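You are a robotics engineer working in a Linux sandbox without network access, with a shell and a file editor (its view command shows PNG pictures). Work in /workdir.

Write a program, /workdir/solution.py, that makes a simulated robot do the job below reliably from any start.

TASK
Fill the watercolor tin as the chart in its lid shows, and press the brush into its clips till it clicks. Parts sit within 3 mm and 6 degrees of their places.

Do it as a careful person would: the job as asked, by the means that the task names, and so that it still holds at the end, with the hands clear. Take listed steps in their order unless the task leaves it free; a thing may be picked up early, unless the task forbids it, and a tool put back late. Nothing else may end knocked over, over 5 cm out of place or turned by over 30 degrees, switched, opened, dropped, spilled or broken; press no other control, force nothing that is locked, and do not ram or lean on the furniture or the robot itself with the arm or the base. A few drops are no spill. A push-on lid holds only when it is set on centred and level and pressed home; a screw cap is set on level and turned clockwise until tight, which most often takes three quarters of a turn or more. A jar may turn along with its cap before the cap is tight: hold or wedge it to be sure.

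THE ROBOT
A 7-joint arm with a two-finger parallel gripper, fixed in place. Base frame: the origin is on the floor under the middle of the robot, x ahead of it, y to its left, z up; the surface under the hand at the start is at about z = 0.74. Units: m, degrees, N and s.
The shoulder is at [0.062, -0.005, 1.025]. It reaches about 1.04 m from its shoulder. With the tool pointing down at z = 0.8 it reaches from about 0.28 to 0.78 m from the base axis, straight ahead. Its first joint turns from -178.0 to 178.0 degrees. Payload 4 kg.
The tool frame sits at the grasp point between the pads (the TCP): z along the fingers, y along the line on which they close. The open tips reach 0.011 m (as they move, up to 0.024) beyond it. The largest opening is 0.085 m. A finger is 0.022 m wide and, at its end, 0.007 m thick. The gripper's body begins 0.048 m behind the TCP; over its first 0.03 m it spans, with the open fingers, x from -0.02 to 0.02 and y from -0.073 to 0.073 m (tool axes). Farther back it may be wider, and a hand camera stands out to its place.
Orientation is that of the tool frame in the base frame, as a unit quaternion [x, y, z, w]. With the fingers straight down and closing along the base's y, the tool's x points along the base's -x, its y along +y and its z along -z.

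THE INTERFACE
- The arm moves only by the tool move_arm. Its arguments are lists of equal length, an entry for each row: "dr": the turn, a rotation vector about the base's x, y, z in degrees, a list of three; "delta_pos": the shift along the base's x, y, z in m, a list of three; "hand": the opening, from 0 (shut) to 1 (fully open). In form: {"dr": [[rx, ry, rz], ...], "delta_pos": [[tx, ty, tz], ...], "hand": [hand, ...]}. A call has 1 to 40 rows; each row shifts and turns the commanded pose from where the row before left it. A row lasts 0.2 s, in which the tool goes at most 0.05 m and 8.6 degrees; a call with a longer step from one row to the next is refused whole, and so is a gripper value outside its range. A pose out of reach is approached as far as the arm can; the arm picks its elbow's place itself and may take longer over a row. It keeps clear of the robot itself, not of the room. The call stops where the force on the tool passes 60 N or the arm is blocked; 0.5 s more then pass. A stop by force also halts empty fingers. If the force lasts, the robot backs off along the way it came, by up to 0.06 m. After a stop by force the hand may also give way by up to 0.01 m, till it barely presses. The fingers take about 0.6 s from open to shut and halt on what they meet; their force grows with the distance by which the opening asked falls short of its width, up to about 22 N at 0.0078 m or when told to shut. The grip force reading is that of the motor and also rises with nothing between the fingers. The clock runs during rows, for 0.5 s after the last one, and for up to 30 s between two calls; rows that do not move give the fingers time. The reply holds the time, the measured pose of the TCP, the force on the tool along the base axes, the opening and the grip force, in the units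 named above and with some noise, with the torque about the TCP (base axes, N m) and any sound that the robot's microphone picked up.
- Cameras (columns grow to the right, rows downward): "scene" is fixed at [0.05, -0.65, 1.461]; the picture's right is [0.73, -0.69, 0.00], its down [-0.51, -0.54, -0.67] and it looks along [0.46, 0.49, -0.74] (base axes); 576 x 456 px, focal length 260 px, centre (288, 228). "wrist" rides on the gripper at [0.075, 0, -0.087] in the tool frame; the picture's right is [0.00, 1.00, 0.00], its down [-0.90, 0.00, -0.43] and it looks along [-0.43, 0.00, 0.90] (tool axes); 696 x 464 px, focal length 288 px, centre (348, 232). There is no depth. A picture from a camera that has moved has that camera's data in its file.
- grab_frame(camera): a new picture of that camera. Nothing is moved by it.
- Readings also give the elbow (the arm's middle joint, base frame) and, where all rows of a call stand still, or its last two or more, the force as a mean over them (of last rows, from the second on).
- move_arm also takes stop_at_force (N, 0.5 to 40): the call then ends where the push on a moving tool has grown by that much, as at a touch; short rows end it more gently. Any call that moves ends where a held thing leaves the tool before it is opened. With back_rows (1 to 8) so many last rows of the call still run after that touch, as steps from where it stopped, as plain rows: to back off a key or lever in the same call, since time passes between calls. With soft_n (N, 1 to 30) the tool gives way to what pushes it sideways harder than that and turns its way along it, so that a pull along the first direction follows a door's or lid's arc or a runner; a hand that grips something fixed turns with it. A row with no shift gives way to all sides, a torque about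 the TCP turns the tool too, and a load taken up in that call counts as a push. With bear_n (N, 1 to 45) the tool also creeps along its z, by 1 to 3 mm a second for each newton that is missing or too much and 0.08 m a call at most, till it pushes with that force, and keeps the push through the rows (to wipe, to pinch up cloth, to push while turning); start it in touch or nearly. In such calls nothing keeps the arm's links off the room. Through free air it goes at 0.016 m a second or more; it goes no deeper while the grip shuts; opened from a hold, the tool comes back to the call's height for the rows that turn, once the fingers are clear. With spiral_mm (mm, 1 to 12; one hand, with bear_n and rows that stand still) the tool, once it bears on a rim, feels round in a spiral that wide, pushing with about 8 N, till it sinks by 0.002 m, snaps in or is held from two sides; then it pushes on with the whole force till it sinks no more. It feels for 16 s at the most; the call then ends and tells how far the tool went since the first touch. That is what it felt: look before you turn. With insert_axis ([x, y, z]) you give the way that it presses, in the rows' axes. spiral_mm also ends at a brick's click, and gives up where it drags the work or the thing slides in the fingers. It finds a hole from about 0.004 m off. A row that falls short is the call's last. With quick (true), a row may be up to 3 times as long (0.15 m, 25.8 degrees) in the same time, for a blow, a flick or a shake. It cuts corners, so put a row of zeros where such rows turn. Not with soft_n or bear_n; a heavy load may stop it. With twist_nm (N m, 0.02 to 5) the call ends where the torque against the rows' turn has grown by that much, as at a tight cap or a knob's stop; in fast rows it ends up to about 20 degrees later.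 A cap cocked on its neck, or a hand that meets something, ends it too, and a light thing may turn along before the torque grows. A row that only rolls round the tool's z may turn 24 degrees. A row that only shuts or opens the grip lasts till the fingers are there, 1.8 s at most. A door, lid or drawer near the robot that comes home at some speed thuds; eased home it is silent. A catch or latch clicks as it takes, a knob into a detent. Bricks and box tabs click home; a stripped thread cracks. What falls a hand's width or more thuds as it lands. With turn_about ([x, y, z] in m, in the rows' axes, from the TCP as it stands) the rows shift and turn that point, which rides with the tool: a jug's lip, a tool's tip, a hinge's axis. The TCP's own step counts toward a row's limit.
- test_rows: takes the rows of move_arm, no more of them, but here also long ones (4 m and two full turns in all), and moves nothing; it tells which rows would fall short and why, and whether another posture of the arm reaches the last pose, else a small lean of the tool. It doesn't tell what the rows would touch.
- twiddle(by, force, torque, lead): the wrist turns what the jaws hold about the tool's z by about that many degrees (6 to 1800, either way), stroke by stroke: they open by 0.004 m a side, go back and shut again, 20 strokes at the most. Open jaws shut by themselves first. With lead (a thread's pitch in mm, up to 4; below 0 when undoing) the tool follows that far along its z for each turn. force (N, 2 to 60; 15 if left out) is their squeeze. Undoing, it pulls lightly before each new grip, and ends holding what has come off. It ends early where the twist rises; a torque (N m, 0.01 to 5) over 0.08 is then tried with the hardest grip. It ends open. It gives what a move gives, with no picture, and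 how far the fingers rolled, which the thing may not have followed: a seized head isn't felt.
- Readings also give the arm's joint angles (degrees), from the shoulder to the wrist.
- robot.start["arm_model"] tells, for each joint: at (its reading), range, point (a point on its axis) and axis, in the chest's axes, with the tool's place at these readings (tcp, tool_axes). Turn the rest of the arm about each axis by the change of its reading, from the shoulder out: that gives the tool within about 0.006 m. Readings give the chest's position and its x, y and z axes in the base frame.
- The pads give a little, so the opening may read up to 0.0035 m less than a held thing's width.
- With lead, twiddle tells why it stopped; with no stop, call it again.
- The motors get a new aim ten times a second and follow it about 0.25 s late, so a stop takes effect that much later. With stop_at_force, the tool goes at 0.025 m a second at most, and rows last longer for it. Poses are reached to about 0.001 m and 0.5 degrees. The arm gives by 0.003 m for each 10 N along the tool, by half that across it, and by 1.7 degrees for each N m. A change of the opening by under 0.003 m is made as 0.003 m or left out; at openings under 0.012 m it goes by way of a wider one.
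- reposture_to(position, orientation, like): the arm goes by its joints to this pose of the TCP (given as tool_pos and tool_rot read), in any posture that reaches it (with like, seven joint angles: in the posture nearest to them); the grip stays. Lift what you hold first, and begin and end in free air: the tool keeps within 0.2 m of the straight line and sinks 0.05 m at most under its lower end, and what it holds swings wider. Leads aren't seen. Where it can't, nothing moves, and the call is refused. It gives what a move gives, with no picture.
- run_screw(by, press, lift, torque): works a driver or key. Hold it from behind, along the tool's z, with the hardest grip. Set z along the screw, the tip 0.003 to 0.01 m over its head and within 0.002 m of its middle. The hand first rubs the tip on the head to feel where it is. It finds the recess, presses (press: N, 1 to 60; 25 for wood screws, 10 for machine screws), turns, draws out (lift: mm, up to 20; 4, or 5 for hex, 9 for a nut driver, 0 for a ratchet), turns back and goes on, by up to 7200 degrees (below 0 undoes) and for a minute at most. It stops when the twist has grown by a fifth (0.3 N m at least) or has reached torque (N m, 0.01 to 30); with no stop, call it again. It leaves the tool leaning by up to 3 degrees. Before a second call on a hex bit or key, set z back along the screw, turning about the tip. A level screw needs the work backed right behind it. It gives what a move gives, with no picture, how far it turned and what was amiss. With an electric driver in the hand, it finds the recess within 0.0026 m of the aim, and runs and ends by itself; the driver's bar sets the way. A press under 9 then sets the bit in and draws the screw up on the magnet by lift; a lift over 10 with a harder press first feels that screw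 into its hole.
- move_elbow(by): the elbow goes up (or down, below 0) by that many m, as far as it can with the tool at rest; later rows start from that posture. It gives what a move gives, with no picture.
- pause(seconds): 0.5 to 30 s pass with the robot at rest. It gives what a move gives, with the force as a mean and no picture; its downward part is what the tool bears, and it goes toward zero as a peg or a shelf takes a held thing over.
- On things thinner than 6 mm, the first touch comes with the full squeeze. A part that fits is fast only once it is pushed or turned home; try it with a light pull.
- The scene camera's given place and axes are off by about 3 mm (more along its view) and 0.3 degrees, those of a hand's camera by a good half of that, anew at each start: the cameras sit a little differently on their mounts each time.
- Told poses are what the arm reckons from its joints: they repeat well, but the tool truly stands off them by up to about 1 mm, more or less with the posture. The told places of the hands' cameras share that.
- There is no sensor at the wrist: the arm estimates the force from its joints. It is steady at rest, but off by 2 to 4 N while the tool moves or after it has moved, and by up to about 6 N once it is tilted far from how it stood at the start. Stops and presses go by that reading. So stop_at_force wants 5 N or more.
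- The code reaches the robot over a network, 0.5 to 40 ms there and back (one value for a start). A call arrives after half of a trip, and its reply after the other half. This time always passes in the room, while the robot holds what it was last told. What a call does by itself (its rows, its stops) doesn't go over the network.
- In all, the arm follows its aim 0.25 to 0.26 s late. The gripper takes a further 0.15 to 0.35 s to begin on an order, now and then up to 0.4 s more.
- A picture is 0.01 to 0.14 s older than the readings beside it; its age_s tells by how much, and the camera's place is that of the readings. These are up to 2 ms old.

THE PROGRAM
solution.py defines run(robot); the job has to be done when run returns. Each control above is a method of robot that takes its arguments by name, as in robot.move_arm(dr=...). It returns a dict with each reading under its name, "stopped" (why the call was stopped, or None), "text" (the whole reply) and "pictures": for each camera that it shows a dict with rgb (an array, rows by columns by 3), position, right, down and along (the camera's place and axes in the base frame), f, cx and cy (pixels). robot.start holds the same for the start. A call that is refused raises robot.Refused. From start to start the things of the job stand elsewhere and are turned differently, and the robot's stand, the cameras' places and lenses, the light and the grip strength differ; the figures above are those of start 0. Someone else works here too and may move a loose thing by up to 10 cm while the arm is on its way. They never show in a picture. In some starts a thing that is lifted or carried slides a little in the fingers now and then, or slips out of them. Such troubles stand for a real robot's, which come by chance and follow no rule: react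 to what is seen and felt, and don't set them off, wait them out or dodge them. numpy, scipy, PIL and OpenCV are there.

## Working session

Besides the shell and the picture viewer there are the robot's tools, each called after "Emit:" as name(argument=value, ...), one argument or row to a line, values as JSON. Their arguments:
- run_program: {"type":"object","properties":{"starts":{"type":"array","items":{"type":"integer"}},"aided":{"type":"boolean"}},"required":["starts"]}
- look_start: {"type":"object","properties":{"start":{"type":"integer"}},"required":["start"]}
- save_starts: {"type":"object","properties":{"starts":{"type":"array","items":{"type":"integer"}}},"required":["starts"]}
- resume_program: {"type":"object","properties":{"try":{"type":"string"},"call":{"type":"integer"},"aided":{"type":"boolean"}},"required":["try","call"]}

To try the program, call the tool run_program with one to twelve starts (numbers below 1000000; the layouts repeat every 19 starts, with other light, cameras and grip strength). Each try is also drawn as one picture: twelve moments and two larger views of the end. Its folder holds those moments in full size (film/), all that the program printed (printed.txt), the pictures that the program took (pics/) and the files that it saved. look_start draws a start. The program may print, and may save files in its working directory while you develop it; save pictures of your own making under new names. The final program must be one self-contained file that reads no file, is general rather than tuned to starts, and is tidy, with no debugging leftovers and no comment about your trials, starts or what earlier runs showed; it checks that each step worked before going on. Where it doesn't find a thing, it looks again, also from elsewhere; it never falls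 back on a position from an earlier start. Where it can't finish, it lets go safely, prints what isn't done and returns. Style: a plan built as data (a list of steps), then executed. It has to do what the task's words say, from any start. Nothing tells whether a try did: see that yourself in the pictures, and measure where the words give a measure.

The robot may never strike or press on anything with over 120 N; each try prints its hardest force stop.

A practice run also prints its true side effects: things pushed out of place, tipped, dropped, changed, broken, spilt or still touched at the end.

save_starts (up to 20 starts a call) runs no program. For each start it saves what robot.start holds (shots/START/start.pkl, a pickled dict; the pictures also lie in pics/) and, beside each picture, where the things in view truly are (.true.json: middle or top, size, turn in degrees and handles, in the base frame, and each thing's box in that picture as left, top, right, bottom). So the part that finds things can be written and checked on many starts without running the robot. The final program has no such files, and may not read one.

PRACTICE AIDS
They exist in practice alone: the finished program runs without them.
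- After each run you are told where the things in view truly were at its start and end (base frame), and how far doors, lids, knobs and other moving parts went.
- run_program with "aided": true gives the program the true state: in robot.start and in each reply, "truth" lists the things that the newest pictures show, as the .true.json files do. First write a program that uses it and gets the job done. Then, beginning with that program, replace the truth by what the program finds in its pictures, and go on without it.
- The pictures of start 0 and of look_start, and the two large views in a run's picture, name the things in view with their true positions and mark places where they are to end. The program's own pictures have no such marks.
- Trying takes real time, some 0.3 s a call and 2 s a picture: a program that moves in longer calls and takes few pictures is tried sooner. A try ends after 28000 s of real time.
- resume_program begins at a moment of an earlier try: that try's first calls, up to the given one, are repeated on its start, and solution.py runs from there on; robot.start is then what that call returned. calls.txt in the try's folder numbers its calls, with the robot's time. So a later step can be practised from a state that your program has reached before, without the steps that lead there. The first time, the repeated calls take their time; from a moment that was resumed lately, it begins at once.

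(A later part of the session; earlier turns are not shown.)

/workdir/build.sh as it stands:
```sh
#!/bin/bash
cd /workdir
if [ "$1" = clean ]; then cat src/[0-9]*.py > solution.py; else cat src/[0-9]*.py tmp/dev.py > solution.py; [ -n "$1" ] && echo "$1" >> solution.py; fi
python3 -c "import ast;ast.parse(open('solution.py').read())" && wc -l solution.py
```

```bash
cd /workdir; cat src/7_*.py
```

```text
# ---------------------------------------------------------------- doing the job

HOVER = 0.07
ATTEMPTS = 5
ROUNDS = 2
# From the shoulder: where parts are set aside, and where the hand can lean both ways to turn a pan over.
ASIDE_RADII, TUMBLE_RADII = np.arange(0.36, 0.69, 0.02), (0.54, 0.56, 0.58)
TUMBLE_PITCH = 52
# In mm: how the tin may have been pushed, and the offsets tried when a part lands on its well's rim.
PUSHES = [(0, 0), (5, 0), (-5, 0), (0, 5), (0, -5)]
NUDGES = [(0, 0), (-1.3, 0), (1.3, 0), (0, 1.3), (0, -1.3), (-2.6, 0), (2.6, 0)]
# How a held part may have slid: mm along the pads, mm along the fingers, and degrees between the pads.
SLIDES = ([(x, 0, 0) for x in (0, 3, -3, 6, -6)] + [(0, z, 0) for z in (2.5, -2.5, 5)]
          + [(0, 0, pitch) for pitch in (5, -5, 10, -10)])
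SURVEY = ([(0.46, bearing, 5) for bearing in (48, 16, -16, -48)]
          + [(0.56, bearing, 22) for bearing in (-44, -15, 15, 44)]
          + [(0.62, bearing, 42) for bearing in (48, 24, 0, -24, -48)])
# Each search of the table looks from elsewhere: how far the survey is drawn in, and a factor on its bearings.
SWEEPS = [(0.0, 1.0), (0.05, 0.75), (0.02, 0.88)]


def lookout(radius, bearing, pitch, height=0.33):
    """The tool's pose that puts the camera at a place above the table."""
    axes = hand_turn(bearing, pitch)
    camera = from_polar((radius, bearing, TABLE_Z + height, 0.0, 0.0, 0.0))
    return Pose(camera.p - axes @ CAMERA_MOUNT.p, axes)


def lookouts_at(point, back=0.03):
    """Poses from which the camera sees a point and its surroundings."""
    radius, bearing = to_polar(Pose(point))[:2]
    stand = float(np.clip(radius - back, 0.4, 0.62))
    pitch = float(np.clip(14 + math.degrees(math.atan2(radius - stand, 0.27)), 0, 45))
    return [lookout(stand, bearing + side, pitch, 0.27) for side in (0, 12, -12)]


class Job:
    def __init__(self, robot):
        self.arm = Arm(robot)
        self.calibration = self.table = None
        self.held = None            # the held part's pose in the tool's frame
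        self.trim = np.zeros(3)     # the offset, in the hand's level axes, with which parts go in best
        self.last_places = {}       # for each step, where its part was last known to be
        self.sweeps = itertools.cycle(SWEEPS)

    # -- looking

    def look(self):
        return View(*self.arm.picture(), self.calibration)

    def travel(self, goal):
        stride = 0.045 if self.held is None else 0.025
        self.arm.follow(self.table.route(self.arm.polar(), goal, stride))

    def look_from(self, pose):
        if self.held is None:
            self.arm.opening = FULL_OPENING
        self.travel(pose)
        return self.look().without_hand()

    def survey(self):
        """Finds the tin, the card and the loose parts. Gives the colours of the chart."""
        self.arm.grip(FULL_OPENING)
        shots = []
        for height in (0.33, 0.37):
            with contextlib.suppress(Setback):
                self.arm.reposture(lookout(*SURVEY[0], height))
            for stop in SURVEY:
                with contextlib.suppress(Setback):
                    self.arm.follow(swing([self.arm.polar(), to_polar(lookout(*stop, height))], 0.045))
                shots.append(self.arm.picture())
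            self.calibration = calibrate(shots)
            views = [View(*shot, self.calibration).without_hand() for shot in shots]
            brightness = table_map(views)
            tin, quality = find_tin(views, brightness)
            chart = read_chart(views, tin)
            if quality > 0.45 and chart is not None:
                self.table = Table(flat(*tin.p[:2], TABLE_Z, tin.yaw), find_card(brightness, tin))
                for view in views:
                    self.observe(view)
                return chart
        raise Setback("the tin and its chart are not to be seen")

    def observe(self, view):
        """Notes the loose parts that a view shows on the table."""
        table, tin = self.table, tin_box(self.table.tin)
        table.note(find_parts(view, lambda point: tin.distance(point) > 0 and table.card_room(point) > 0.01
                              and to_polar(Pose(point))[0] < 1.0))

    def measure_tin(self, view, covers=()):
        """The tin as this very view shows it, so that the camera's errors cancel; None if it does not."""
        view = view.without(box.corners(0.001) for box in [*self.table.seated_boxes(), *covers])
        tin, quality = max((fit([view], tin_outline, self.table.tin @ Pose((x * MM, y * MM, 0)),
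                                (3, 3, 1, 0.3, 0.3, 1), (8, 5, 3, 2, 2)) for x, y in PUSHES),
                           key=lambda found: found[1])
        return tin if quality > 0.5 else None

    def matched(self, views, covers=()):
        """The views that show the tin, each moved so that they agree on where it is."""
        tins = [self.measure_tin(view, covers) for view in views]
        return [view.moved(self.table.tin @ tin.inverse()) for view, tin in zip(views, tins) if tin is not None]

    def survey_tin(self):
        """Looks at the tray and the lid from several sides, and finds the tin anew in case it was moved."""
        table = self.table
        views = [self.look_from(pose) for y in (0, LID_Y) for pose in lookouts_at(table.tin.carry((0, y, 0)))]
        bare = [view.without(box.corners(0.001) for box in table.seated_boxes()) for view in views]
        tin, quality = find_tin(views, table_map(views))
        tin, quality = fit(bare, tin_outline, tin, (3, 3, 1, 0.2, 0.2, 1))
        if quality > 0.4:
            table.tin = flat(*tin.p[:2], TABLE_Z, tin.yaw)
        return self.matched(views)

    def search_tin(self, step):
        table, views = self.table, self.survey_tin()
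        for view in views:
            self.observe(view)
        tin, seated = tin_box(table.tin), [box.pose.p for box in table.seated_boxes()]
        strays = find_strays(views, step.kind, step.swatch, lambda point: tin.distance(point) < 0.025 and all(
            np.linalg.norm(point - place) > 0.011 for place in seated))
        best = max(strays, key=lambda seen: seen.quality, default=None)
        if best is not None and best.pose.p[2] > TABLE_Z + 0.0015:
            table.note([replace(best, stray=True)])
        return table.part_for(step) is not None

    def search_from(self, poses, step):
        for pose in poses:
            self.observe(self.look_from(pose))
            if self.table.part_for(step) is not None:
                return True
        return False

    def search_table(self, step):
        inward, narrow = next(self.sweeps)
        return self.search_from([lookout(radius - inward, bearing * narrow, pitch, 0.30)
                                 for radius, bearing, pitch in SURVEY], step)

    def search(self, step):
        """Looks for a step's part where it was last, on the tin and all over the table, then for a tipped pan."""
        place = self.last_places.get(step)
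        on_table = place is not None and tin_box(self.table.tin).distance(place * (1, 1, 0)) > 0.03
        if not (on_table and self.search_from(lookouts_at(place), step) or self.search_tin(step)
                or self.search_table(step) or step.kind is PAN and place is not None and self.turn_upright(step)):
            raise Setback("it is not to be found")

    def measure_held(self, view, kind):
        """Looks how the part sits between the pads; the further it seems to have slid, the better it must fit."""
        self.check_grip()
        pivot = view.tool @ Pose(self.held.carry((0, 0, kind.size[2] / 2)))
        taken = view.tool @ self.held
        spread = np.r_[np.abs(self.held.R.T) @ (1.2, 0.3, 1.1), np.abs(self.held.R.T) @ (0.4, 0.8, 0.8)]

        def merit(seen):
            slid = pivot.local(seen.middle) / (1.5 * MM, 1.5 * MM, 3 * MM)
            return seen.quality - min(0.01 * (slid @ slid + np.sum(taken.turn_to(seen.pose) ** 2)), 0.2)

        slides = [Pose((x * MM, 0, z * MM), turn(pitch=pitch)) for x, z, pitch in SLIDES]
        best = max((examine([view], kind, pivot @ slide @ pivot.inverse() @ taken, spread, (6, 4, 3, 2))
                    for slide in slides), key=merit)
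        if best.quality > 0.55:
            self.held = view.tool.inverse() @ best.pose

    def in_place(self, step, views):
        """Whether the views show the step's part down in its place."""
        kind, place = step.kind, self.table.tin @ step.place

        def above_tray(view, pose):
            return {channel: edges[edges[:, 0, 2] > TRAY_Z - FLOOR_Z + 0.002]
                    for channel, edges in kind.outline(view, pose).items()}

        seen = examine(views, replace(kind, outline=above_tray), place, (2, 2, 3, 6, 6, 4), (5, 4, 3, 2, 2))
        seen.kind = kind
        off, middle = place.inverse() @ seen.pose, place.local(seen.middle) - UP * kind.size[2] / 2
        proud = Box(off, kind.size).corners()[:, 2].max() - kind.size[2]
        return (plausible(views, seen) and np.linalg.norm(middle[:2]) < 0.002 and middle[2] > -0.0025
                and proud < 0.0035 and (kind is CUP or abs(off.yaw) < 6)
                and (kind is not PAN or seen.unlike(step.swatch) < MISMATCH_LIMIT))

    # -- handling

    def check_grip(self):
        if not self.arm.holds:
            raise Setback("it is not between the fingers")

    def make_room(self, step, seen):
        """Pushes a fallen brush clear with one open finger if the fingers do not fit beside it."""
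        arm, table = self.arm, self.table
        if table.best_grasp(step, seen)[1] > 0.001:
            return
        table.forget(seen)
        push = table.choose_push(step, seen)
        if push is not None:
            first, last = push
            arm.opening = FULL_OPENING
            self.travel(first.shifted(UP * HOVER))
            arm.settle(first.shifted(UP * 0.025))
            if arm.lower(first.p[2] - 0.001) < 0.003:
                arm.line(last.shifted(-UP * 0.001), 0.006)
            arm.rise(HOVER)
            raise Setback("it lay too close to other things")

    def approach(self, step):
        """Brings the open hand over the step's part, and makes sure that it lies there."""
        table = self.table
        for _ in range(5):
            lost = table.part_for(step) is None
            if lost:
                self.search(step)
            seen = table.part_for(step)
            self.last_places[step] = seen.middle
            if step.kind is BRUSH and table.rest:
                self.make_room(step, seen)
            grasp = table.choose_grasp(step, seen)
            self.arm.opening = max(grasp.opening(step.kind), 0.056)
            self.travel(grasp.tool(seen).shifted(UP * HOVER))
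            if seen.stray:
                return seen
            self.observe(self.look().without_hand())
            table.forget(seen)
            fresh = table.part_for(step)
            if fresh is not None and apart(fresh.pose, seen.pose) < 0.01:
                return fresh
            if fresh is None and lost:
                return seen
        raise Setback("it does not stay where it is seen")

    def lift(self, step, seen):
        """Takes a part and lifts it. Gives the grasp."""
        arm, table, kind = self.arm, self.table, seen.kind
        grasp = table.choose_grasp(step, seen)
        table.forget(seen)
        tool = grasp.tool(seen)
        arm.opening = grasp.opening(kind)
        self.travel(tool.shifted(UP * HOVER))
        arm.settle(tool.shifted(UP * 0.025), 0.0006)
        # The round handle gets away under the pads unless they reach well below its middle.
        deeper = 0.0 if kind is not BRUSH else 0.0023 if seen.stray else 0.001
        if arm.lower(tool.p[2] - deeper) > 0.003 + deeper:
            raise Setback("a finger came down on something")
        held = held_by(arm.pose, seen)
        arm.clasp(float(np.abs(held.R[1]) @ kind.size) - kind.squeeze)
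        self.check_grip()
        self.held = held
        table.taken(seen)
        arm.rise(max(TABLE_Z + CARRY_Z - seen.box.corners()[:, 2].min(), 0.02))
        return grasp

    def pick(self, step):
        """Lifts the step's part. Tells whether it is held so that it can go into its place."""
        seen = self.approach(step)
        serves = self.lift(step, seen).serves(step.kind) and (step.kind is BRUSH or not seen.stray)
        return serves and bool(self.table.placings(step, self.held))

    def release(self, step):
        arm = self.arm
        width = max(arm.gap, float(np.abs(self.held.R[1]) @ step.kind.size))
        self.last_places[step], self.held = (arm.pose @ self.held).p, None
        arm.grip(width + 0.007)
        arm.rise(HOVER)

    def set_aside(self, step):
        """Sets the held part down where it can be taken again from straight above."""
        self.travel(self.table.free_spot(self.arm.aim, self.held, step.kind, ASIDE_RADII).shifted(UP * CARRY_Z))
        self.measure_held(self.look(), step.kind)
        part = self.arm.pose @ self.held
        spot = flat(part.p[0], part.p[1], TABLE_Z, part.yaw)
        goal = spot @ self.held.inverse()
        self.arm.line(goal.shifted(UP * 0.02))
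        self.arm.lower(goal.p[2] - 0.0005)
        self.release(step)
        self.table.note([Sighting(step.kind, spot, colours=[step.swatch] if step.kind is PAN else [])])

    def tumble(self, step, seen):
        """Sets a tipped pan down leaning so far that it falls onto its next face, always toward the robot."""
        arm = self.arm
        self.table.note([seen])
        self.lift(step, seen)
        arm.rise(0.02)
        lean = Pose(arm.aim.p, hand_turn(to_polar(arm.aim)[1], TUMBLE_PITCH))
        corners = Box(lean @ self.held, seen.kind.size).corners()
        self.held = lean.inverse() @ flat(*corners.mean(axis=0)[:2], corners[:, 2].min(), lean.yaw)
        goal = self.table.free_spot(lean, self.held, PAN, TUMBLE_RADII)
        self.travel(goal.shifted(UP * (CARRY_Z + 0.02)))
        arm.line(goal.shifted(UP * 0.02))
        arm.lower(goal.p[2])
        self.release(step)

    def turn_upright(self, step):
        """Turns over a tipped pan near where the step's pan was last. Tells whether that pan then shows."""
        table = self.table
        for _ in range(6):
            place = self.last_places[step]
            views = [self.look_from(pose) for back in (0.08, -0.02) for pose in lookouts_at(place, back)]
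            for view in views:
                self.observe(view)
            if table.part_for(step) is not None:
                return True
            known = table.seated_boxes() + list(filter(None, map(table.part_for, table.plan)))
            seen = find_tipped(views, place, lambda point: all(apart(Pose(point), it.pose) > 0.012 for it in known))
            if seen is None:
                break
            self.tumble(step, seen)
        return False

    def insert(self, step):
        """Lowers the held part into its place. Tells whether it went in."""
        arm, table, lift = self.arm, self.table, UP * (CARRY_Z - step.place.p[2])
        place = table.placings(step, self.held)[0]
        self.travel((table.tin @ place @ self.held.inverse()).shifted(lift))
        for x, y in NUDGES:
            view = self.look()
            self.measure_held(view, step.kind)
            tin = self.measure_tin(view.without_hand(), [Box(view.tool @ self.held, step.kind.size)])
            if tin is None or not table.placings(step, self.held):
                break
            table.tin, nudge = flat(*tin.p[:2], TABLE_Z, tin.yaw), np.array([x, y, 0]) * MM
            goal = (tin @ place @ self.held.inverse()).shifted(turn(arm.pose.yaw) @ (self.trim + nudge))
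            arm.settle(goal.shifted(lift))
            if arm.lower(goal.p[2]) < 0.003:
                self.trim = np.clip(self.trim + nudge / 2, -0.8 * MM, 0.8 * MM)
                return True
            arm.line(goal.shifted(lift))
        return False

    def check_seat(self, step):
        """Looks at the released part from above and from the other row."""
        table = self.table
        views = [self.look().without_hand()]
        self.travel(self.arm.aim.shifted(table.tin.R @ (0.0, -1.8 * step.place.p[1], 0.0)))
        views = self.matched(views + [self.look().without_hand()], [Box(table.tin @ step.place, step.kind.size)])
        if not (views and self.in_place(step, views)):
            raise Setback("it does not sit in its place")

    @property
    def clicked(self):
        return "snap" in self.arm.heard or "click" in self.arm.heard

    def press_till_click(self, most_n):
        arm, rest = self.arm, self.arm.push
        for _ in range(14):
            if self.clicked or arm.push - rest > most_n:
                break
            arm.press(0.0015)

    def click_in(self, step):
        """Presses the held brush home; if it slides in the grip, the shut fingers press on top of it."""
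        arm, seat = self.arm, self.arm.aim
        self.press_till_click(16)
        arm.press(arm.aim.p[2] - seat.p[2])
        self.release(step)
        if not self.clicked:
            arm.grip(0.0)
            arm.line(seat.shifted(UP * 0.025))
            arm.lower(TABLE_Z + CLIP_Z + BRUSH.size[2] + tip_reach(0.0) - 0.003)
            self.press_till_click(30)
            arm.line(seat.shifted(UP * HOVER))
        if not self.clicked:
            raise Setback("it does not click")

    def attempt(self, step):
        """Takes the step's part, anew from above if the first grip will not do, and puts it in its place."""
        for _ in range(3):
            if self.pick(step):
                break
            self.set_aside(step)
        else:
            raise Setback("no grip on it fits its place")
        self.arm.heard = ""
        if not self.insert(step):
            self.set_aside(step)
            self.survey_tin()
            raise Setback("it does not go into its place")
        if step.kind is BRUSH:
            self.click_in(step)
        else:
            self.release(step)
            self.check_seat(step)

    def recover(self, step):
        """Leaves the hand empty and clear of the table, whatever went wrong."""
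        arm = self.arm
        with contextlib.suppress(Setback):
            if self.held is not None:
                arm.clasp(arm.opening)
                self.check_grip()
                arm.rise(max(TABLE_Z + CARRY_Z - (arm.pose @ self.held).p[2], 0.0))
                self.set_aside(step)
        with contextlib.suppress(Setback):
            if self.held is not None:
                self.last_places[step], self.held = (arm.pose @ self.held).p, None
                if arm.holds:
                    arm.lower(arm.pose.p[2] - (self.last_places[step][2] - TABLE_Z))
            arm.grip(arm.gap + 0.007)
            arm.rise(max(TABLE_Z + 0.1 - arm.pose.p[2], 0.0))
        if abs(arm.joints[2]) > 50:
            home = lookout(0.46, to_polar(arm.pose)[1], 5)
            with contextlib.suppress(Setback):
                self.travel(home)
            with contextlib.suppress(Setback):
                arm.reposture(home)

    def carry_out(self, step):
        """Does a step, beginning again after each setback."""
        for _ in range(ATTEMPTS):
            try:
                self.attempt(step)
            except Setback as setback:
                step.trouble = str(setback)
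                self.recover(step)
            else:
                self.table.seated.append(step)
                return

    def inspect(self):
        """Checks all wells once more. The brush is left as it is: it has clicked or it has not."""
        table, views = self.table, self.survey_tin()
        for step in table.plan:
            if views and step.kind is not BRUSH and self.in_place(step, views) != (step in table.seated):
                if step in table.seated:
                    table.seated.remove(step)
                    step.trouble = "it does not sit in its place"
                else:
                    table.seated.append(step)

    def execute(self, plan):
        """Fills the wells, then clicks in the brush; an inspection follows each. Gives the steps not done."""
        self.table.plan = plan
        for steps in (plan[:-1], plan):
            for _ in range(ROUNDS):
                for step in steps:
                    if step not in self.table.seated:
                        self.carry_out(step)
                with contextlib.suppress(Setback):
                    self.inspect()
                if all(step in self.table.seated for step in steps):
                    break
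        return [step for step in plan if step not in self.table.seated]


def run(robot):
    job = Job(robot)
    try:
        plan = build_plan(job.survey())
    except Setback as setback:
        print(f"Nothing is done: {setback}.")
        return
    for step in job.execute(plan):
        print(f"Not done: {step.name}; {step.trouble}.")
```

```bash
cd /workdir; ./build.sh clean; awk 'length>119' solution.py | wc -l; python3 -m pyflakes solution.py 2>&1 | head; md5sum solution.py; cp solution.py tmp/clean_v17.py; cat tmp/sum.sh
```

```text
1594 solution.py
0
python3.13: No module named pyflakes
feafbd3797819eb7ca9d806c85344b3d  solution.py
for d in runs/$1_start*; do echo "--- ${d#*start}" $(grep -E "lower|held change|ASIDE|==|SETBACK|STRAY|SEARCH|TIN LOST|in_place . \w+ False|left the" $d/log.txt | awk '/==/{printf "|%s:", substr($5,1,3) (substr($6,1,1)=="l"?"S":"")} /ASIDE/{printf " A"} /SEARCH/{printf " ?"} /left the/{printf " SLIP"} /STRAY/{printf " STRAY-%s",$5} /TIN LOST/{printf " TINLOST"} /False/&&/in_place/{printf " NOTIN"} /SETBACK/{printf " [%s %s %s %s]",$6,$7,$8,$9} /held change/{h=1} /lower/{if(h) printf " %s", $5; h=0}' | cut -c1-700); done
```

Emit:
run_program(
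  starts=[57,58,59,60,61,62,63,64,65,66],
)

```text
start 57: the program ran to its end; ended at 524 s after 406 calls; force stops 0; side effects: none; picture: runs/037_start57/film.png
truly, at the start (base frame, m): watercolor tin middle [0.585, -0.035, 0.75], turned -88.0 degrees; teal watercolor pan middle [0.414, -0.097, 0.747], turned 72.0 degrees; red watercolor pan middle [0.579, 0.171, 0.747], turned 151.0 degrees; black watercolor pan middle [0.638, 0.24, 0.747], turned -134.0 degrees; yellow watercolor pan middle [0.451, 0.11, 0.747], turned -16.0 degrees; pink watercolor pan middle [0.671, 0.422, 0.747], turned -110.0 degrees; brown watercolor pan middle [0.718, 0.172, 0.747], turned -120.0 degrees; green watercolor pan middle [0.556, -0.454, 0.747], turned 20.0 degrees; white watercolor pan middle [0.535, -0.26, 0.747], turned 19.0 degrees; purple watercolor pan middle [0.454, -0.395, 0.747], turned -76.0 degrees; orange watercolor pan middle [0.827, -0.228, 0.747], turned -141.0 degrees; grey watercolor pan middle [0.656, -0.228, 0.747], turned -32.0 degrees; blue watercolor pan middle [0.586, -0.356, 0.747], turned 36.0 degrees; small mixing cup middle [0.388, -0.366, 0.749], turned -96.0 degrees; yellow lifting sponge middle [0.542, 0.238, 0.749], turned 97.0 degrees; watercolor brush middle [0.715, -0.376, 0.754], turned -77.0 degrees
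truly, at the end (base frame, m): watercolor tin middle [0.585, -0.035, 0.75], turned -88.0 degrees; teal watercolor pan middle [0.54, 0.046, 0.753], turned 92.0 degrees; red watercolor pan middle [0.625, -0.02, 0.753], turned 92.0 degrees; black watercolor pan middle [0.546, -0.093, 0.753], turned 92.0 degrees; yellow watercolor pan middle [0.622, 0.05, 0.753], turned 93.0 degrees; pink watercolor pan middle [0.626, -0.055, 0.753], turned 92.0 degrees; brown watercolor pan middle [0.543, -0.023, 0.753], turned -88.0 degrees; green watercolor pan middle [0.542, 0.011, 0.753], turned -87.0 degrees; white watercolor pan middle [0.62, 0.085, 0.753], turned 92.0 degrees; purple watercolor pan middle [0.628, -0.09, 0.753], turned -88.0 degrees; orange watercolor pan middle [0.623, 0.015, 0.753], turned 92.0 degrees; grey watercolor pan middle [0.544, -0.059, 0.753], turned -88.0 degrees; blue watercolor pan middle [0.539, 0.081, 0.753], turned 92.0 degrees; small mixing cup middle [0.63, -0.144, 0.754], turned -135.0 degrees; yellow lifting sponge middle [0.548, -0.148, 0.754], turned -88.0 degrees; watercolor brush middle [0.583, -0.005, 0.757], turned -88.0 degrees

start 58: the program ran to its end; ended at 502 s after 402 calls; force stops 0; side effects: none; picture: runs/037_start58/film.png
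truly, at the start (base frame, m): watercolor tin middle [0.585, -0.05, 0.75], turned -90.0 degrees; teal watercolor pan middle [0.428, 0.098, 0.747], turned -166.0 degrees; red watercolor pan middle [0.726, 0.149, 0.747], turned -120.0 degrees; black watercolor pan middle [0.751, 0.359, 0.747], turned 147.0 degrees; yellow watercolor pan middle [0.592, 0.259, 0.747], turned 65.0 degrees; pink watercolor pan middle [0.543, 0.472, 0.747], turned 168.0 degrees; brown watercolor pan middle [0.397, 0.009, 0.747], turned 35.0 degrees; green watercolor pan middle [0.46, -0.179, 0.747], turned 44.0 degrees; white watercolor pan middle [0.566, -0.446, 0.747], turned 173.0 degrees; purple watercolor pan middle [0.464, -0.256, 0.747], turned -50.0 degrees; orange watercolor pan middle [0.67, -0.252, 0.747], turned -136.0 degrees; grey watercolor pan middle [0.566, -0.24, 0.747], turned -33.0 degrees; blue watercolor pan middle [0.563, -0.386, 0.747], turned 130.0 degrees; small mixing cup middle [0.756, -0.242, 0.749], turned -17.0 degrees; yellow lifting sponge middle [0.739, 0.218, 0.749], turned 115.0 degrees; watercolor brush middle [0.715, -0.379, 0.754], turned -105.0 degrees
truly, at the end (base frame, m): watercolor tin middle [0.585, -0.05, 0.75], turned -90.0 degrees; teal watercolor pan middle [0.544, 0.033, 0.753], turned -90.0 degrees; red watercolor pan middle [0.626, -0.037, 0.753], turned -90.0 degrees; black watercolor pan middle [0.544, -0.107, 0.753], turned 90.0 degrees; yellow watercolor pan middle [0.626, 0.033, 0.753], turned 90.0 degrees; pink watercolor pan middle [0.626, -0.072, 0.753], turned 90.0 degrees; brown watercolor pan middle [0.544, -0.037, 0.753], turned -90.0 degrees; green watercolor pan middle [0.544, -0.002, 0.753], turned 90.0 degrees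; white watercolor pan middle [0.626, 0.068, 0.753], turned -90.0 degrees; purple watercolor pan middle [0.626, -0.107, 0.753], turned -90.0 degrees; orange watercolor pan middle [0.626, -0.002, 0.753], turned -90.0 degrees; grey watercolor pan middle [0.544, -0.072, 0.753], turned -90.0 degrees; blue watercolor pan middle [0.544, 0.068, 0.753], turned -90.0 degrees; small mixing cup middle [0.626, -0.162, 0.754], turned -92.0 degrees; yellow lifting sponge middle [0.543, -0.161, 0.754], turned 90.0 degrees; watercolor brush middle [0.585, -0.02, 0.757], turned -90.0 degrees
truly, parts that move: watercolor tin lid turns from 0 (shut) to 180 (open) degrees: 180 at the start, 180 to 180 on the way, 180 at the end

start 59: the program ran to its end; ended at 546 s after 428 calls; force stops 0; side effects: none; picture: runs/037_start59/film.png
truly, at the start (base frame, m): watercolor tin middle [0.597, 0.182, 0.75], turned -87.0 degrees; teal watercolor pan middle [0.596, 0.63, 0.747], turned -89.0 degrees; red watercolor pan middle [0.707, 0.675, 0.747], turned 58.0 degrees; black watercolor pan middle [0.463, 0.571, 0.747], turned -133.0 degrees; yellow watercolor pan middle [0.49, 0.374, 0.747], turned 49.0 degrees; pink watercolor pan middle [0.52, 0.445, 0.747], turned -134.0 degrees; brown watercolor pan middle [0.652, 0.372, 0.747], turned 165.0 degrees; green watercolor pan middle [0.37, 0.083, 0.747], turned 59.0 degrees; white watercolor pan middle [0.792, -0.197, 0.747], turned 61.0 degrees; purple watercolor pan middle [0.571, -0.146, 0.747], turned -65.0 degrees; orange watercolor pan middle [0.468, 0.102, 0.747], turned 95.0 degrees; grey watercolor pan middle [0.381, -0.074, 0.747], turned -137.0 degrees; blue watercolor pan middle [0.556,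 -0.056, 0.747], turned -160.0 degrees; small mixing cup middle [0.774, -0.017, 0.749], turned -145.0 degrees; yellow lifting sponge middle [0.68, 0.499, 0.749], turned -105.0 degrees; watercolor brush middle [0.723, -0.125, 0.754], turned -89.0 degrees
truly, at the end (base frame, m): watercolor tin middle [0.596, 0.182, 0.75], turned -87.0 degrees; teal watercolor pan middle [0.551, 0.262, 0.753], turned -86.0 degrees; red watercolor pan middle [0.637, 0.197, 0.753], turned 93.0 degrees; black watercolor pan middle [0.559, 0.123, 0.753], turned -87.0 degrees; yellow watercolor pan middle [0.633, 0.267, 0.753], turned 93.0 degrees; pink watercolor pan middle [0.639, 0.162, 0.753], turned -87.0 degrees; brown watercolor pan middle [0.555, 0.192, 0.753], turned -87.0 degrees; green watercolor pan middle [0.553, 0.227, 0.753], turned 93.0 degrees; white watercolor pan middle [0.631, 0.302, 0.753], turned 93.0 degrees; purple watercolor pan middle [0.641, 0.128, 0.753], turned 93.0 degrees; orange watercolor pan middle [0.635, 0.232, 0.753], turned 93.0 degrees; grey watercolor pan middle [0.557, 0.158, 0.753], turned -87.0 degrees; blue watercolor pan middle [0.549, 0.297, 0.753], turned -86.0 degrees; small mixing cup middle [0.644, 0.073, 0.754], turned -52.0 degrees; yellow lifting sponge middle [0.562, 0.068, 0.754], turned -87.0 degrees; watercolor brush middle [0.595, 0.212, 0.758], turned -87.0 degrees

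start 60: the program ran to its end; ended at 514 s after 392 calls; force stops 0; side effects: none; picture: runs/037_start60/film.png
truly, at the start (base frame, m): watercolor tin middle [0.598, 0.038, 0.75], turned -82.0 degrees; teal watercolor pan middle [0.617, 0.526, 0.747], turned -139.0 degrees; red watercolor pan middle [0.63, 0.276, 0.747], turned 145.0 degrees; black watercolor pan middle [0.588, 0.335, 0.747], turned 88.0 degrees; yellow watercolor pan middle [0.423, 0.215, 0.747], turned -84.0 degrees; pink watercolor pan middle [0.623, 0.465, 0.747], turned -39.0 degrees; brown watercolor pan middle [0.545, 0.281, 0.747], turned -44.0 degrees; green watercolor pan middle [0.438, 0.026, 0.747], turned -29.0 degrees; white watercolor pan middle [0.647, -0.177, 0.747], turned 101.0 degrees; purple watercolor pan middle [0.893, -0.059, 0.747], turned -38.0 degrees; orange watercolor pan middle [0.636, -0.295, 0.747], turned 120.0 degrees; grey watercolor pan middle [0.457, -0.06, 0.747], turned -81.0 degrees; blue watercolor pan middle [0.554, -0.386, 0.747], turned 49.0 degrees; small mixing cup middle [0.517, -0.285, 0.749], turned -81.0 degrees; yellow lifting sponge middle [0.484, 0.4, 0.749], turned 36.0 degrees; watercolor brush middle [0.729, -0.297, 0.754], turned -78.0 degrees
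truly, at the end (base frame, m): watercolor tin middle [0.597, 0.038, 0.75], turned -82.0 degrees; teal watercolor pan middle [0.544, 0.114, 0.753], turned -81.0 degrees; red watercolor pan middle [0.636, 0.057, 0.753], turned 99.0 degrees; black watercolor pan middle [0.565, -0.025, 0.753], turned -81.0 degrees; yellow watercolor pan middle [0.626, 0.126, 0.753], turned -82.0 degrees; pink watercolor pan middle [0.641, 0.022, 0.753], turned -81.0 degrees; brown watercolor pan middle [0.555, 0.045, 0.753], turned -81.0 degrees; green watercolor pan middle [0.549, 0.08, 0.753], turned 99.0 degrees; white watercolor pan middle [0.621, 0.161, 0.753], turned -82.0 degrees; purple watercolor pan middle [0.646, -0.013, 0.753], turned -81.0 degrees; orange watercolor pan middle [0.63, 0.092, 0.753], turned -81.0 degrees; grey watercolor pan middle [0.56, 0.01, 0.753], turned -81.0 degrees; blue watercolor pan middle [0.539, 0.148, 0.753], turned 99.0 degrees; small mixing cup middle [0.654, -0.066, 0.754], turned -132.0 degrees; yellow lifting sponge middle [0.573, -0.077, 0.754], turned -81.0 degrees; watercolor brush middle [0.593, 0.068, 0.757], turned -81.0 degrees

start 61: the program ran to its end; ended at 565 s after 442 calls; force stops 0; side effects: none; picture: runs/037_start61/film.png
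truly, at the start (base frame, m): watercolor tin middle [0.61, 0.247, 0.75], turned -88.0 degrees; teal watercolor pan middle [0.698, 0.599, 0.747], turned 180.0 degrees; red watercolor pan middle [0.521, 0.508, 0.747], turned -33.0 degrees; black watercolor pan middle [0.402, 0.357, 0.747], turned -28.0 degrees; yellow watercolor pan middle [0.693, 0.47, 0.747], turned 167.0 degrees; pink watercolor pan middle [0.439, 0.253, 0.747], turned -90.0 degrees; brown watercolor pan middle [0.585, 0.468, 0.747], turned 115.0 degrees; green watercolor pan middle [0.414, 0.173, 0.747], turned -19.0 degrees; white watercolor pan middle [0.811, 0.093, 0.747], turned -81.0 degrees; purple watercolor pan middle [0.497, -0.153, 0.747], turned -120.0 degrees; orange watercolor pan middle [0.463, 0.093, 0.747], turned -65.0 degrees; grey watercolor pan middle [0.572, -0.042, 0.747], turned 78.0 degrees; blue watercolor pan middle [0.616, -0.259, 0.747], turned 126.0 degrees; small mixing cup middle [0.561, 0.022, 0.749], turned 24.0 degrees; watercolor brush middle [0.763, -0.051, 0.754], turned -120.0 degrees; watercolor tin lid middle [0.756, 0.252, 0.743], turned to 180.0 degrees (shut 0.0, open 180.0)
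truly, at the end (base frame, m): watercolor tin middle [0.609, 0.247, 0.75], turned -88.0 degrees; teal watercolor pan middle [0.565, 0.328, 0.753], turned -88.0 degrees; red watercolor pan middle [0.65, 0.261, 0.753], turned 92.0 degrees; black watercolor pan middle [0.57, 0.188, 0.753], turned 92.0 degrees; yellow watercolor pan middle [0.647, 0.331, 0.753], turned -88.0 degrees; pink watercolor pan middle [0.651, 0.226, 0.753], turned -88.0 degrees; brown watercolor pan middle [0.568, 0.258, 0.753], turned 92.0 degrees; green watercolor pan middle [0.566, 0.293, 0.753], turned 92.0 degrees; white watercolor pan middle [0.646, 0.367, 0.753], turned -88.0 degrees; purple watercolor pan middle [0.652, 0.191, 0.753], turned -88.0 degrees; orange watercolor pan middle [0.649, 0.296, 0.753], turned 92.0 degrees; grey watercolor pan middle [0.569, 0.223, 0.753], turned 92.0 degrees; blue watercolor pan middle [0.564, 0.363, 0.753], turned -88.0 degrees; small mixing cup middle [0.654, 0.137, 0.754], turned 115.0 degrees; yellow lifting sponge middle [0.572, 0.135, 0.754], turned -88.0 degrees; watercolor brush middle [0.608, 0.277, 0.757], turned -88.0 degrees
truly, parts that move: watercolor tin lid turns from 0 (shut) to 180 (open) degrees: 180 at the start, 180 to 180 on the way, 180 at the end

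start 62: the program ran to its end; ended at 548 s after 423 calls; force stops 0; side effects: none; picture: runs/037_start62/film.png
truly, at the start (base frame, m): watercolor tin middle [0.498, 0.068, 0.75], turned 93.0 degrees; teal watercolor pan middle [0.729, 0.143, 0.747], turned 161.0 degrees; red watercolor pan middle [0.691, 0.322, 0.747], turned 121.0 degrees; black watercolor pan middle [0.635, 0.439, 0.747], turned 61.0 degrees; yellow watercolor pan middle [0.577, 0.287, 0.747], turned -91.0 degrees; pink watercolor pan middle [0.425, 0.35, 0.747], turned -114.0 degrees; brown watercolor pan middle [0.529, 0.551, 0.747], turned 80.0 degrees; green watercolor pan middle [0.774, -0.013, 0.747], turned 97.0 degrees; white watercolor pan middle [0.611, -0.294, 0.747], turned -120.0 degrees; purple watercolor pan middle [0.548, -0.118, 0.747], turned 67.0 degrees; orange watercolor pan middle [0.584, -0.354, 0.747], turned 112.0 degrees; grey watercolor pan middle [0.847, -0.152, 0.747], turned 130.0 degrees; blue watercolor pan middle [0.621, -0.096, 0.747], turned 69.0 degrees; small mixing cup middle [0.492, -0.22, 0.749], turned -67.0 degrees; yellow lifting sponge middle [0.484, 0.329, 0.749], turned -97.0 degrees; watercolor brush middle [0.71, -0.265, 0.754], turned -81.0 degrees
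truly, at the end (base frame, m): watercolor tin middle [0.498, 0.068, 0.75], turned 93.0 degrees; teal watercolor pan middle [0.544, -0.012, 0.753], turned 93.0 degrees; red watercolor pan middle [0.458, 0.053, 0.753], turned -87.0 degrees; black watercolor pan middle [0.536, 0.128, 0.753], turned 93.0 degrees; yellow watercolor pan middle [0.462, -0.017, 0.753], turned 93.0 degrees; pink watercolor pan middle [0.456, 0.087, 0.753], turned -87.0 degrees; brown watercolor pan middle [0.54, 0.057, 0.753], turned 93.0 degrees; green watercolor pan middle [0.542, 0.022, 0.753], turned -87.0 degrees; white watercolor pan middle [0.464, -0.052, 0.753], turned 93.0 degrees; purple watercolor pan middle [0.454, 0.123, 0.753], turned 93.0 degrees; orange watercolor pan middle [0.46, 0.018, 0.753], turned -87.0 degrees; grey watercolor pan middle [0.538, 0.093, 0.753], turned -87.0 degrees; blue watercolor pan middle [0.546, -0.048, 0.753], turned -87.0 degrees; small mixing cup middle [0.451, 0.177, 0.754], turned 58.0 degrees; yellow lifting sponge middle [0.532, 0.182, 0.754], turned -87.0 degrees; watercolor brush middle [0.5, 0.038, 0.757], turned 93.0 degrees

start 63: the program ran to its end; ended at 530 s after 410 calls; force stops 0; side effects: none; picture: runs/037_start63/film.png
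truly, at the start (base frame, m): watercolor tin middle [0.6, 0.067, 0.75], turned -81.0 degrees; teal watercolor pan middle [0.668, 0.365, 0.747], turned 37.0 degrees; red watercolor pan middle [0.73, 0.455, 0.747], turned 52.0 degrees; black watercolor pan middle [0.561, 0.281, 0.747], turned 67.0 degrees; yellow watercolor pan middle [0.608, 0.603, 0.747], turned -51.0 degrees; pink watercolor pan middle [0.666, 0.452, 0.747], turned -25.0 degrees; brown watercolor pan middle [0.719, 0.3, 0.747], turned 160.0 degrees; green watercolor pan middle [0.46, 0.074, 0.747], turned -56.0 degrees; white watercolor pan middle [0.417, -0.06, 0.747], turned -164.0 degrees; purple watercolor pan middle [0.611, -0.396, 0.747], turned 52.0 degrees; orange watercolor pan middle [0.675, -0.317, 0.747], turned 41.0 degrees; grey watercolor pan middle [0.466, -0.153, 0.747], turned -176.0 degrees; blue watercolor pan middle [0.544, -0.206, 0.747], turned 87.0 degrees; small mixing cup middle [0.53, -0.286, 0.749], turned -59.0 degrees; yellow lifting sponge middle [0.509, 0.508, 0.749], turned 33.0 degrees; watercolor brush middle [0.754, -0.194, 0.754], turned -106.0 degrees
truly, at the end (base frame, m): watercolor tin middle [0.6, 0.066, 0.75], turned -80.0 degrees; teal watercolor pan middle [0.546, 0.142, 0.753], turned 100.0 degrees; red watercolor pan middle [0.638, 0.086, 0.753], turned -80.0 degrees; black watercolor pan middle [0.569, 0.003, 0.753], turned -81.0 degrees; yellow watercolor pan middle [0.627, 0.155, 0.753], turned -80.0 degrees; pink watercolor pan middle [0.644, 0.051, 0.753], turned -80.0 degrees; brown watercolor pan middle [0.557, 0.072, 0.753], turned -80.0 degrees; green watercolor pan middle [0.551, 0.107, 0.753], turned 100.0 degrees; white watercolor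 pan middle [0.62, 0.19, 0.753], turned -81.0 degrees; purple watercolor pan middle [0.65, 0.017, 0.753], turned -80.0 degrees; orange watercolor pan middle [0.632, 0.121, 0.753], turned 100.0 degrees; grey watercolor pan middle [0.562, 0.038, 0.753], turned 100.0 degrees; blue watercolor pan middle [0.54, 0.176, 0.753], turned -80.0 degrees; small mixing cup middle [0.658, -0.037, 0.754], turned -114.0 degrees; yellow lifting sponge middle [0.577, -0.05, 0.754], turned -80.0 degrees; watercolor brush middle [0.595, 0.096, 0.757], turned -80.0 degrees

start 64: the program ran to its end; ended at 521 s after 420 calls; force stops 0; side effects: none; picture: runs/037_start64/film.png
truly, at the start (base frame, m): watercolor tin middle [0.587, 0.114, 0.75], turned -172.0 degrees; teal watercolor pan middle [0.596, 0.255, 0.747], turned 106.0 degrees; red watercolor pan middle [0.428, 0.262, 0.747], turned -36.0 degrees; black watercolor pan middle [0.64, 0.411, 0.747], turned 148.0 degrees; yellow watercolor pan middle [0.817, 0.174, 0.747], turned 106.0 degrees; pink watercolor pan middle [0.689, 0.264, 0.747], turned -38.0 degrees; brown watercolor pan middle [0.558, 0.354, 0.747], turned -30.0 degrees; green watercolor pan middle [0.528, -0.243, 0.747], turned 13.0 degrees; white watercolor pan middle [0.91, -0.207, 0.747], turned 4.0 degrees; purple watercolor pan middle [0.61, -0.278, 0.747], turned 88.0 degrees; orange watercolor pan middle [0.625, -0.167, 0.747], turned 85.0 degrees; grey watercolor pan middle [0.78, -0.355, 0.747], turned -137.0 degrees; blue watercolor pan middle [0.612, -0.229, 0.747], turned -84.0 degrees; small mixing cup middle [0.818, -0.027, 0.749], turned -60.0 degrees; yellow lifting sponge middle [0.641, 0.329, 0.749], turned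 130.0 degrees; watercolor brush middle [0.755, -0.2, 0.754], turned -76.0 degrees
truly, at the end (base frame, m): watercolor tin middle [0.587, 0.114, 0.75], turned -172.0 degrees; teal watercolor pan middle [0.663, 0.166, 0.753], turned 8.0 degrees; red watercolor pan middle [0.605, 0.075, 0.753], turned 8.0 degrees; black watercolor pan middle [0.524, 0.146, 0.753], turned -172.0 degrees; yellow watercolor pan middle [0.675, 0.085, 0.753], turned -172.0 degrees; pink watercolor pan middle [0.571, 0.07, 0.753], turned 8.0 degrees; brown watercolor pan middle [0.594, 0.156, 0.753], turned 8.0 degrees; green watercolor pan middle [0.629, 0.161, 0.753], turned 8.0 degrees; white watercolor pan middle [0.71, 0.09, 0.753], turned 8.0 degrees; purple watercolor pan middle [0.537, 0.065, 0.753], turned -172.0 degrees; orange watercolor pan middle [0.64, 0.08, 0.753], turned -172.0 degrees; grey watercolor pan middle [0.559, 0.151, 0.753], turned -172.0 degrees; small mixing cup middle [0.483, 0.057, 0.754], turned -52.0 degrees; yellow lifting sponge middle [0.471, 0.138, 0.754], turned -172.0 degrees; watercolor brush middle [0.617, 0.118, 0.757], turned -172.0 degrees; watercolor tin lid middle [0.607, -0.031, 0.743], turned to 180.0 degrees (shut 0.0, open 180.0)
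truly, parts that move: watercolor tin lid turns from 0 (shut) to 180 (open) degrees: 180 at the start, 180 to 180 on the way, 180 at the end

start 65: the program ran to its end; ended at 499 s after 393 calls; force stops 0; side effects: none; picture: runs/037_start65/film.png
truly, at the start (base frame, m): watercolor tin middle [0.631, 0.09, 0.75], turned -101.0 degrees; teal watercolor pan middle [0.566, 0.336, 0.747], turned -88.0 degrees; red watercolor pan middle [0.488, 0.184, 0.747], turned -33.0 degrees; black watercolor pan middle [0.682, 0.301, 0.747], turned -46.0 degrees; yellow watercolor pan middle [0.352, 0.367, 0.747], turned -145.0 degrees; pink watercolor pan middle [0.626, 0.426, 0.747], turned 143.0 degrees; brown watercolor pan middle [0.49, 0.252, 0.747], turned -162.0 degrees; green watercolor pan middle [0.656, -0.102, 0.747], turned 80.0 degrees; white watercolor pan middle [0.464, -0.331, 0.747], turned -119.0 degrees; purple watercolor pan middle [0.45, -0.125, 0.747], turned 139.0 degrees; orange watercolor pan middle [0.605, -0.32, 0.747], turned -139.0 degrees; grey watercolor pan middle [0.518, -0.433, 0.747], turned -22.0 degrees; blue watercolor pan middle [0.578, -0.235, 0.747], turned 47.0 degrees; small mixing cup middle [0.529, -0.137, 0.749], turned 113.0 degrees; yellow lifting sponge middle [0.556, 0.532, 0.749], turned 147.0 degrees; watercolor brush middle [0.704, -0.245, 0.754], turned -75.0 degrees
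truly, at the end (base frame, m): watercolor tin middle [0.631, 0.091, 0.75], turned -101.0 degrees; teal watercolor pan middle [0.607, 0.179, 0.753], turned -101.0 degrees; red watercolor pan middle [0.673, 0.095, 0.753], turned 79.0 degrees; black watercolor pan middle [0.58, 0.042, 0.753], turned 79.0 degrees; yellow watercolor pan middle [0.687, 0.164, 0.753], turned -101.0 degrees; pink watercolor pan middle [0.667, 0.061, 0.753], turned -101.0 degrees; brown watercolor pan middle [0.593, 0.111, 0.753], turned -101.0 degrees; green watercolor pan middle [0.6, 0.145, 0.753], turned 79.0 degrees; white watercolor pan middle [0.694, 0.199, 0.753], turned 79.0 degrees; purple watercolor pan middle [0.661, 0.027, 0.753], turned -101.0 degrees; orange watercolor pan middle [0.68, 0.13, 0.753], turned -101.0 degrees; grey watercolor pan middle [0.587, 0.076, 0.753], turned 79.0 degrees; blue watercolor pan middle [0.613, 0.214, 0.753], turned 79.0 degrees; small mixing cup middle [0.651, -0.027, 0.754], turned -153.0 degrees; yellow lifting sponge middle [0.57, -0.011, 0.754], turned -101.0 degrees; watercolor brush middle [0.637, 0.12, 0.757], turned -101.0 degrees

start 66: the program ran to its end; ended at 542 s after 423 calls; force stops 0; side effects: none; picture: runs/037_start66/film.png
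truly, at the start (base frame, m): watercolor tin middle [0.597, 0.169, 0.75], turned -90.0 degrees; teal watercolor pan middle [0.721, 0.336, 0.747], turned -164.0 degrees; red watercolor pan middle [0.471, 0.142, 0.747], turned 80.0 degrees; black watercolor pan middle [0.622, 0.382, 0.747], turned -113.0 degrees; yellow watercolor pan middle [0.389, 0.451, 0.747], turned 6.0 degrees; pink watercolor pan middle [0.413, 0.377, 0.747], turned 24.0 degrees; brown watercolor pan middle [0.478, 0.47, 0.747], turned 162.0 degrees; green watercolor pan middle [0.731, -0.299, 0.747], turned 63.0 degrees; white watercolor pan middle [0.554, -0.133, 0.747], turned 78.0 degrees; purple watercolor pan middle [0.936, 0.005, 0.747], turned -169.0 degrees; orange watercolor pan middle [0.379, 0.022, 0.747], turned 96.0 degrees; grey watercolor pan middle [0.62, -0.036, 0.747], turned -117.0 degrees; blue watercolor pan middle [0.61, -0.178, 0.747], turned -179.0 degrees; small mixing cup middle [0.458, -0.232, 0.749], turned 133.0 degrees; yellow lifting sponge middle [0.677, 0.654, 0.749], turned -59.0 degrees; watercolor brush middle [0.725, -0.124, 0.754], turned -87.0 degrees
truly, at the end (base frame, m): watercolor tin middle [0.597, 0.169, 0.75], turned -90.0 degrees; teal watercolor pan middle [0.556, 0.252, 0.753], turned -90.0 degrees; red watercolor pan middle [0.638, 0.181, 0.753], turned 90.0 degrees; black watercolor pan middle [0.556, 0.112, 0.753], turned -90.0 degrees; yellow watercolor pan middle [0.639, 0.251, 0.753], turned 90.0 degrees; pink watercolor pan middle [0.638, 0.146, 0.753], turned 90.0 degrees; brown watercolor pan middle [0.556, 0.182, 0.753], turned -90.0 degrees; green watercolor pan middle [0.556, 0.217, 0.753], turned 89.0 degrees; white watercolor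 pan middle [0.639, 0.286, 0.753], turned -90.0 degrees; purple watercolor pan middle [0.638, 0.112, 0.753], turned -90.0 degrees; orange watercolor pan middle [0.639, 0.216, 0.753], turned -90.0 degrees; grey watercolor pan middle [0.556, 0.147, 0.753], turned -90.0 degrees; blue watercolor pan middle [0.557, 0.287, 0.753], turned -90.0 degrees; small mixing cup middle [0.638, 0.058, 0.754], turned -107.0 degrees; yellow lifting sponge middle [0.555, 0.058, 0.754], turned -90.0 degrees; watercolor brush middle [0.597, 0.199, 0.758], turned -90.0 degrees
```

```bash
cd /workdir; ls runs/037_start64 runs/037_start64/film; for d in runs/037_start*; do echo "$d: printed=[$(cat $d/printed.txt)] snaps=$(grep -c -i snap $d/calls.txt) left=$(grep -c -i 'left the' $d/calls.txt) thud=$(grep -c -i thud $d/calls.txt)"; done; head -5 runs/037_start64/calls.txt
```

```text
runs/037_start64:
calls.txt
film
film.png
pics
printed.txt
solution.py

runs/037_start64/film:
00_0s.png
01_26s.png
02_60s.png
03_84s.png
04_109s.png
05_137s.png
06_180s.png
07_225s.png
08_282s.png
09_350s.png
10_433s.png
11_521s.png
runs/037_start57: printed=[] snaps=0 left=0 thud=0
runs/037_start58: printed=[] snaps=0 left=0 thud=0
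runs/037_start59: printed=[] snaps=0 left=0 thud=0
runs/037_start60: printed=[] snaps=0 left=0 thud=0
runs/037_start61: printed=[] snaps=0 left=0 thud=0
runs/037_start62: printed=[] snaps=0 left=0 thud=0
runs/037_start63: printed=[] snaps=0 left=0 thud=0
runs/037_start64: printed=[] snaps=0 left=0 thud=0
runs/037_start65: printed=[] snaps=0 left=0 thud=0
runs/037_start66: printed=[] snaps=0 left=0 thud=0
1 1.2 s move_arm
2 8.6 s reposture_to
3 9.5 s move_arm
4 9.5 s grab_frame
5 11.2 s move_arm
```

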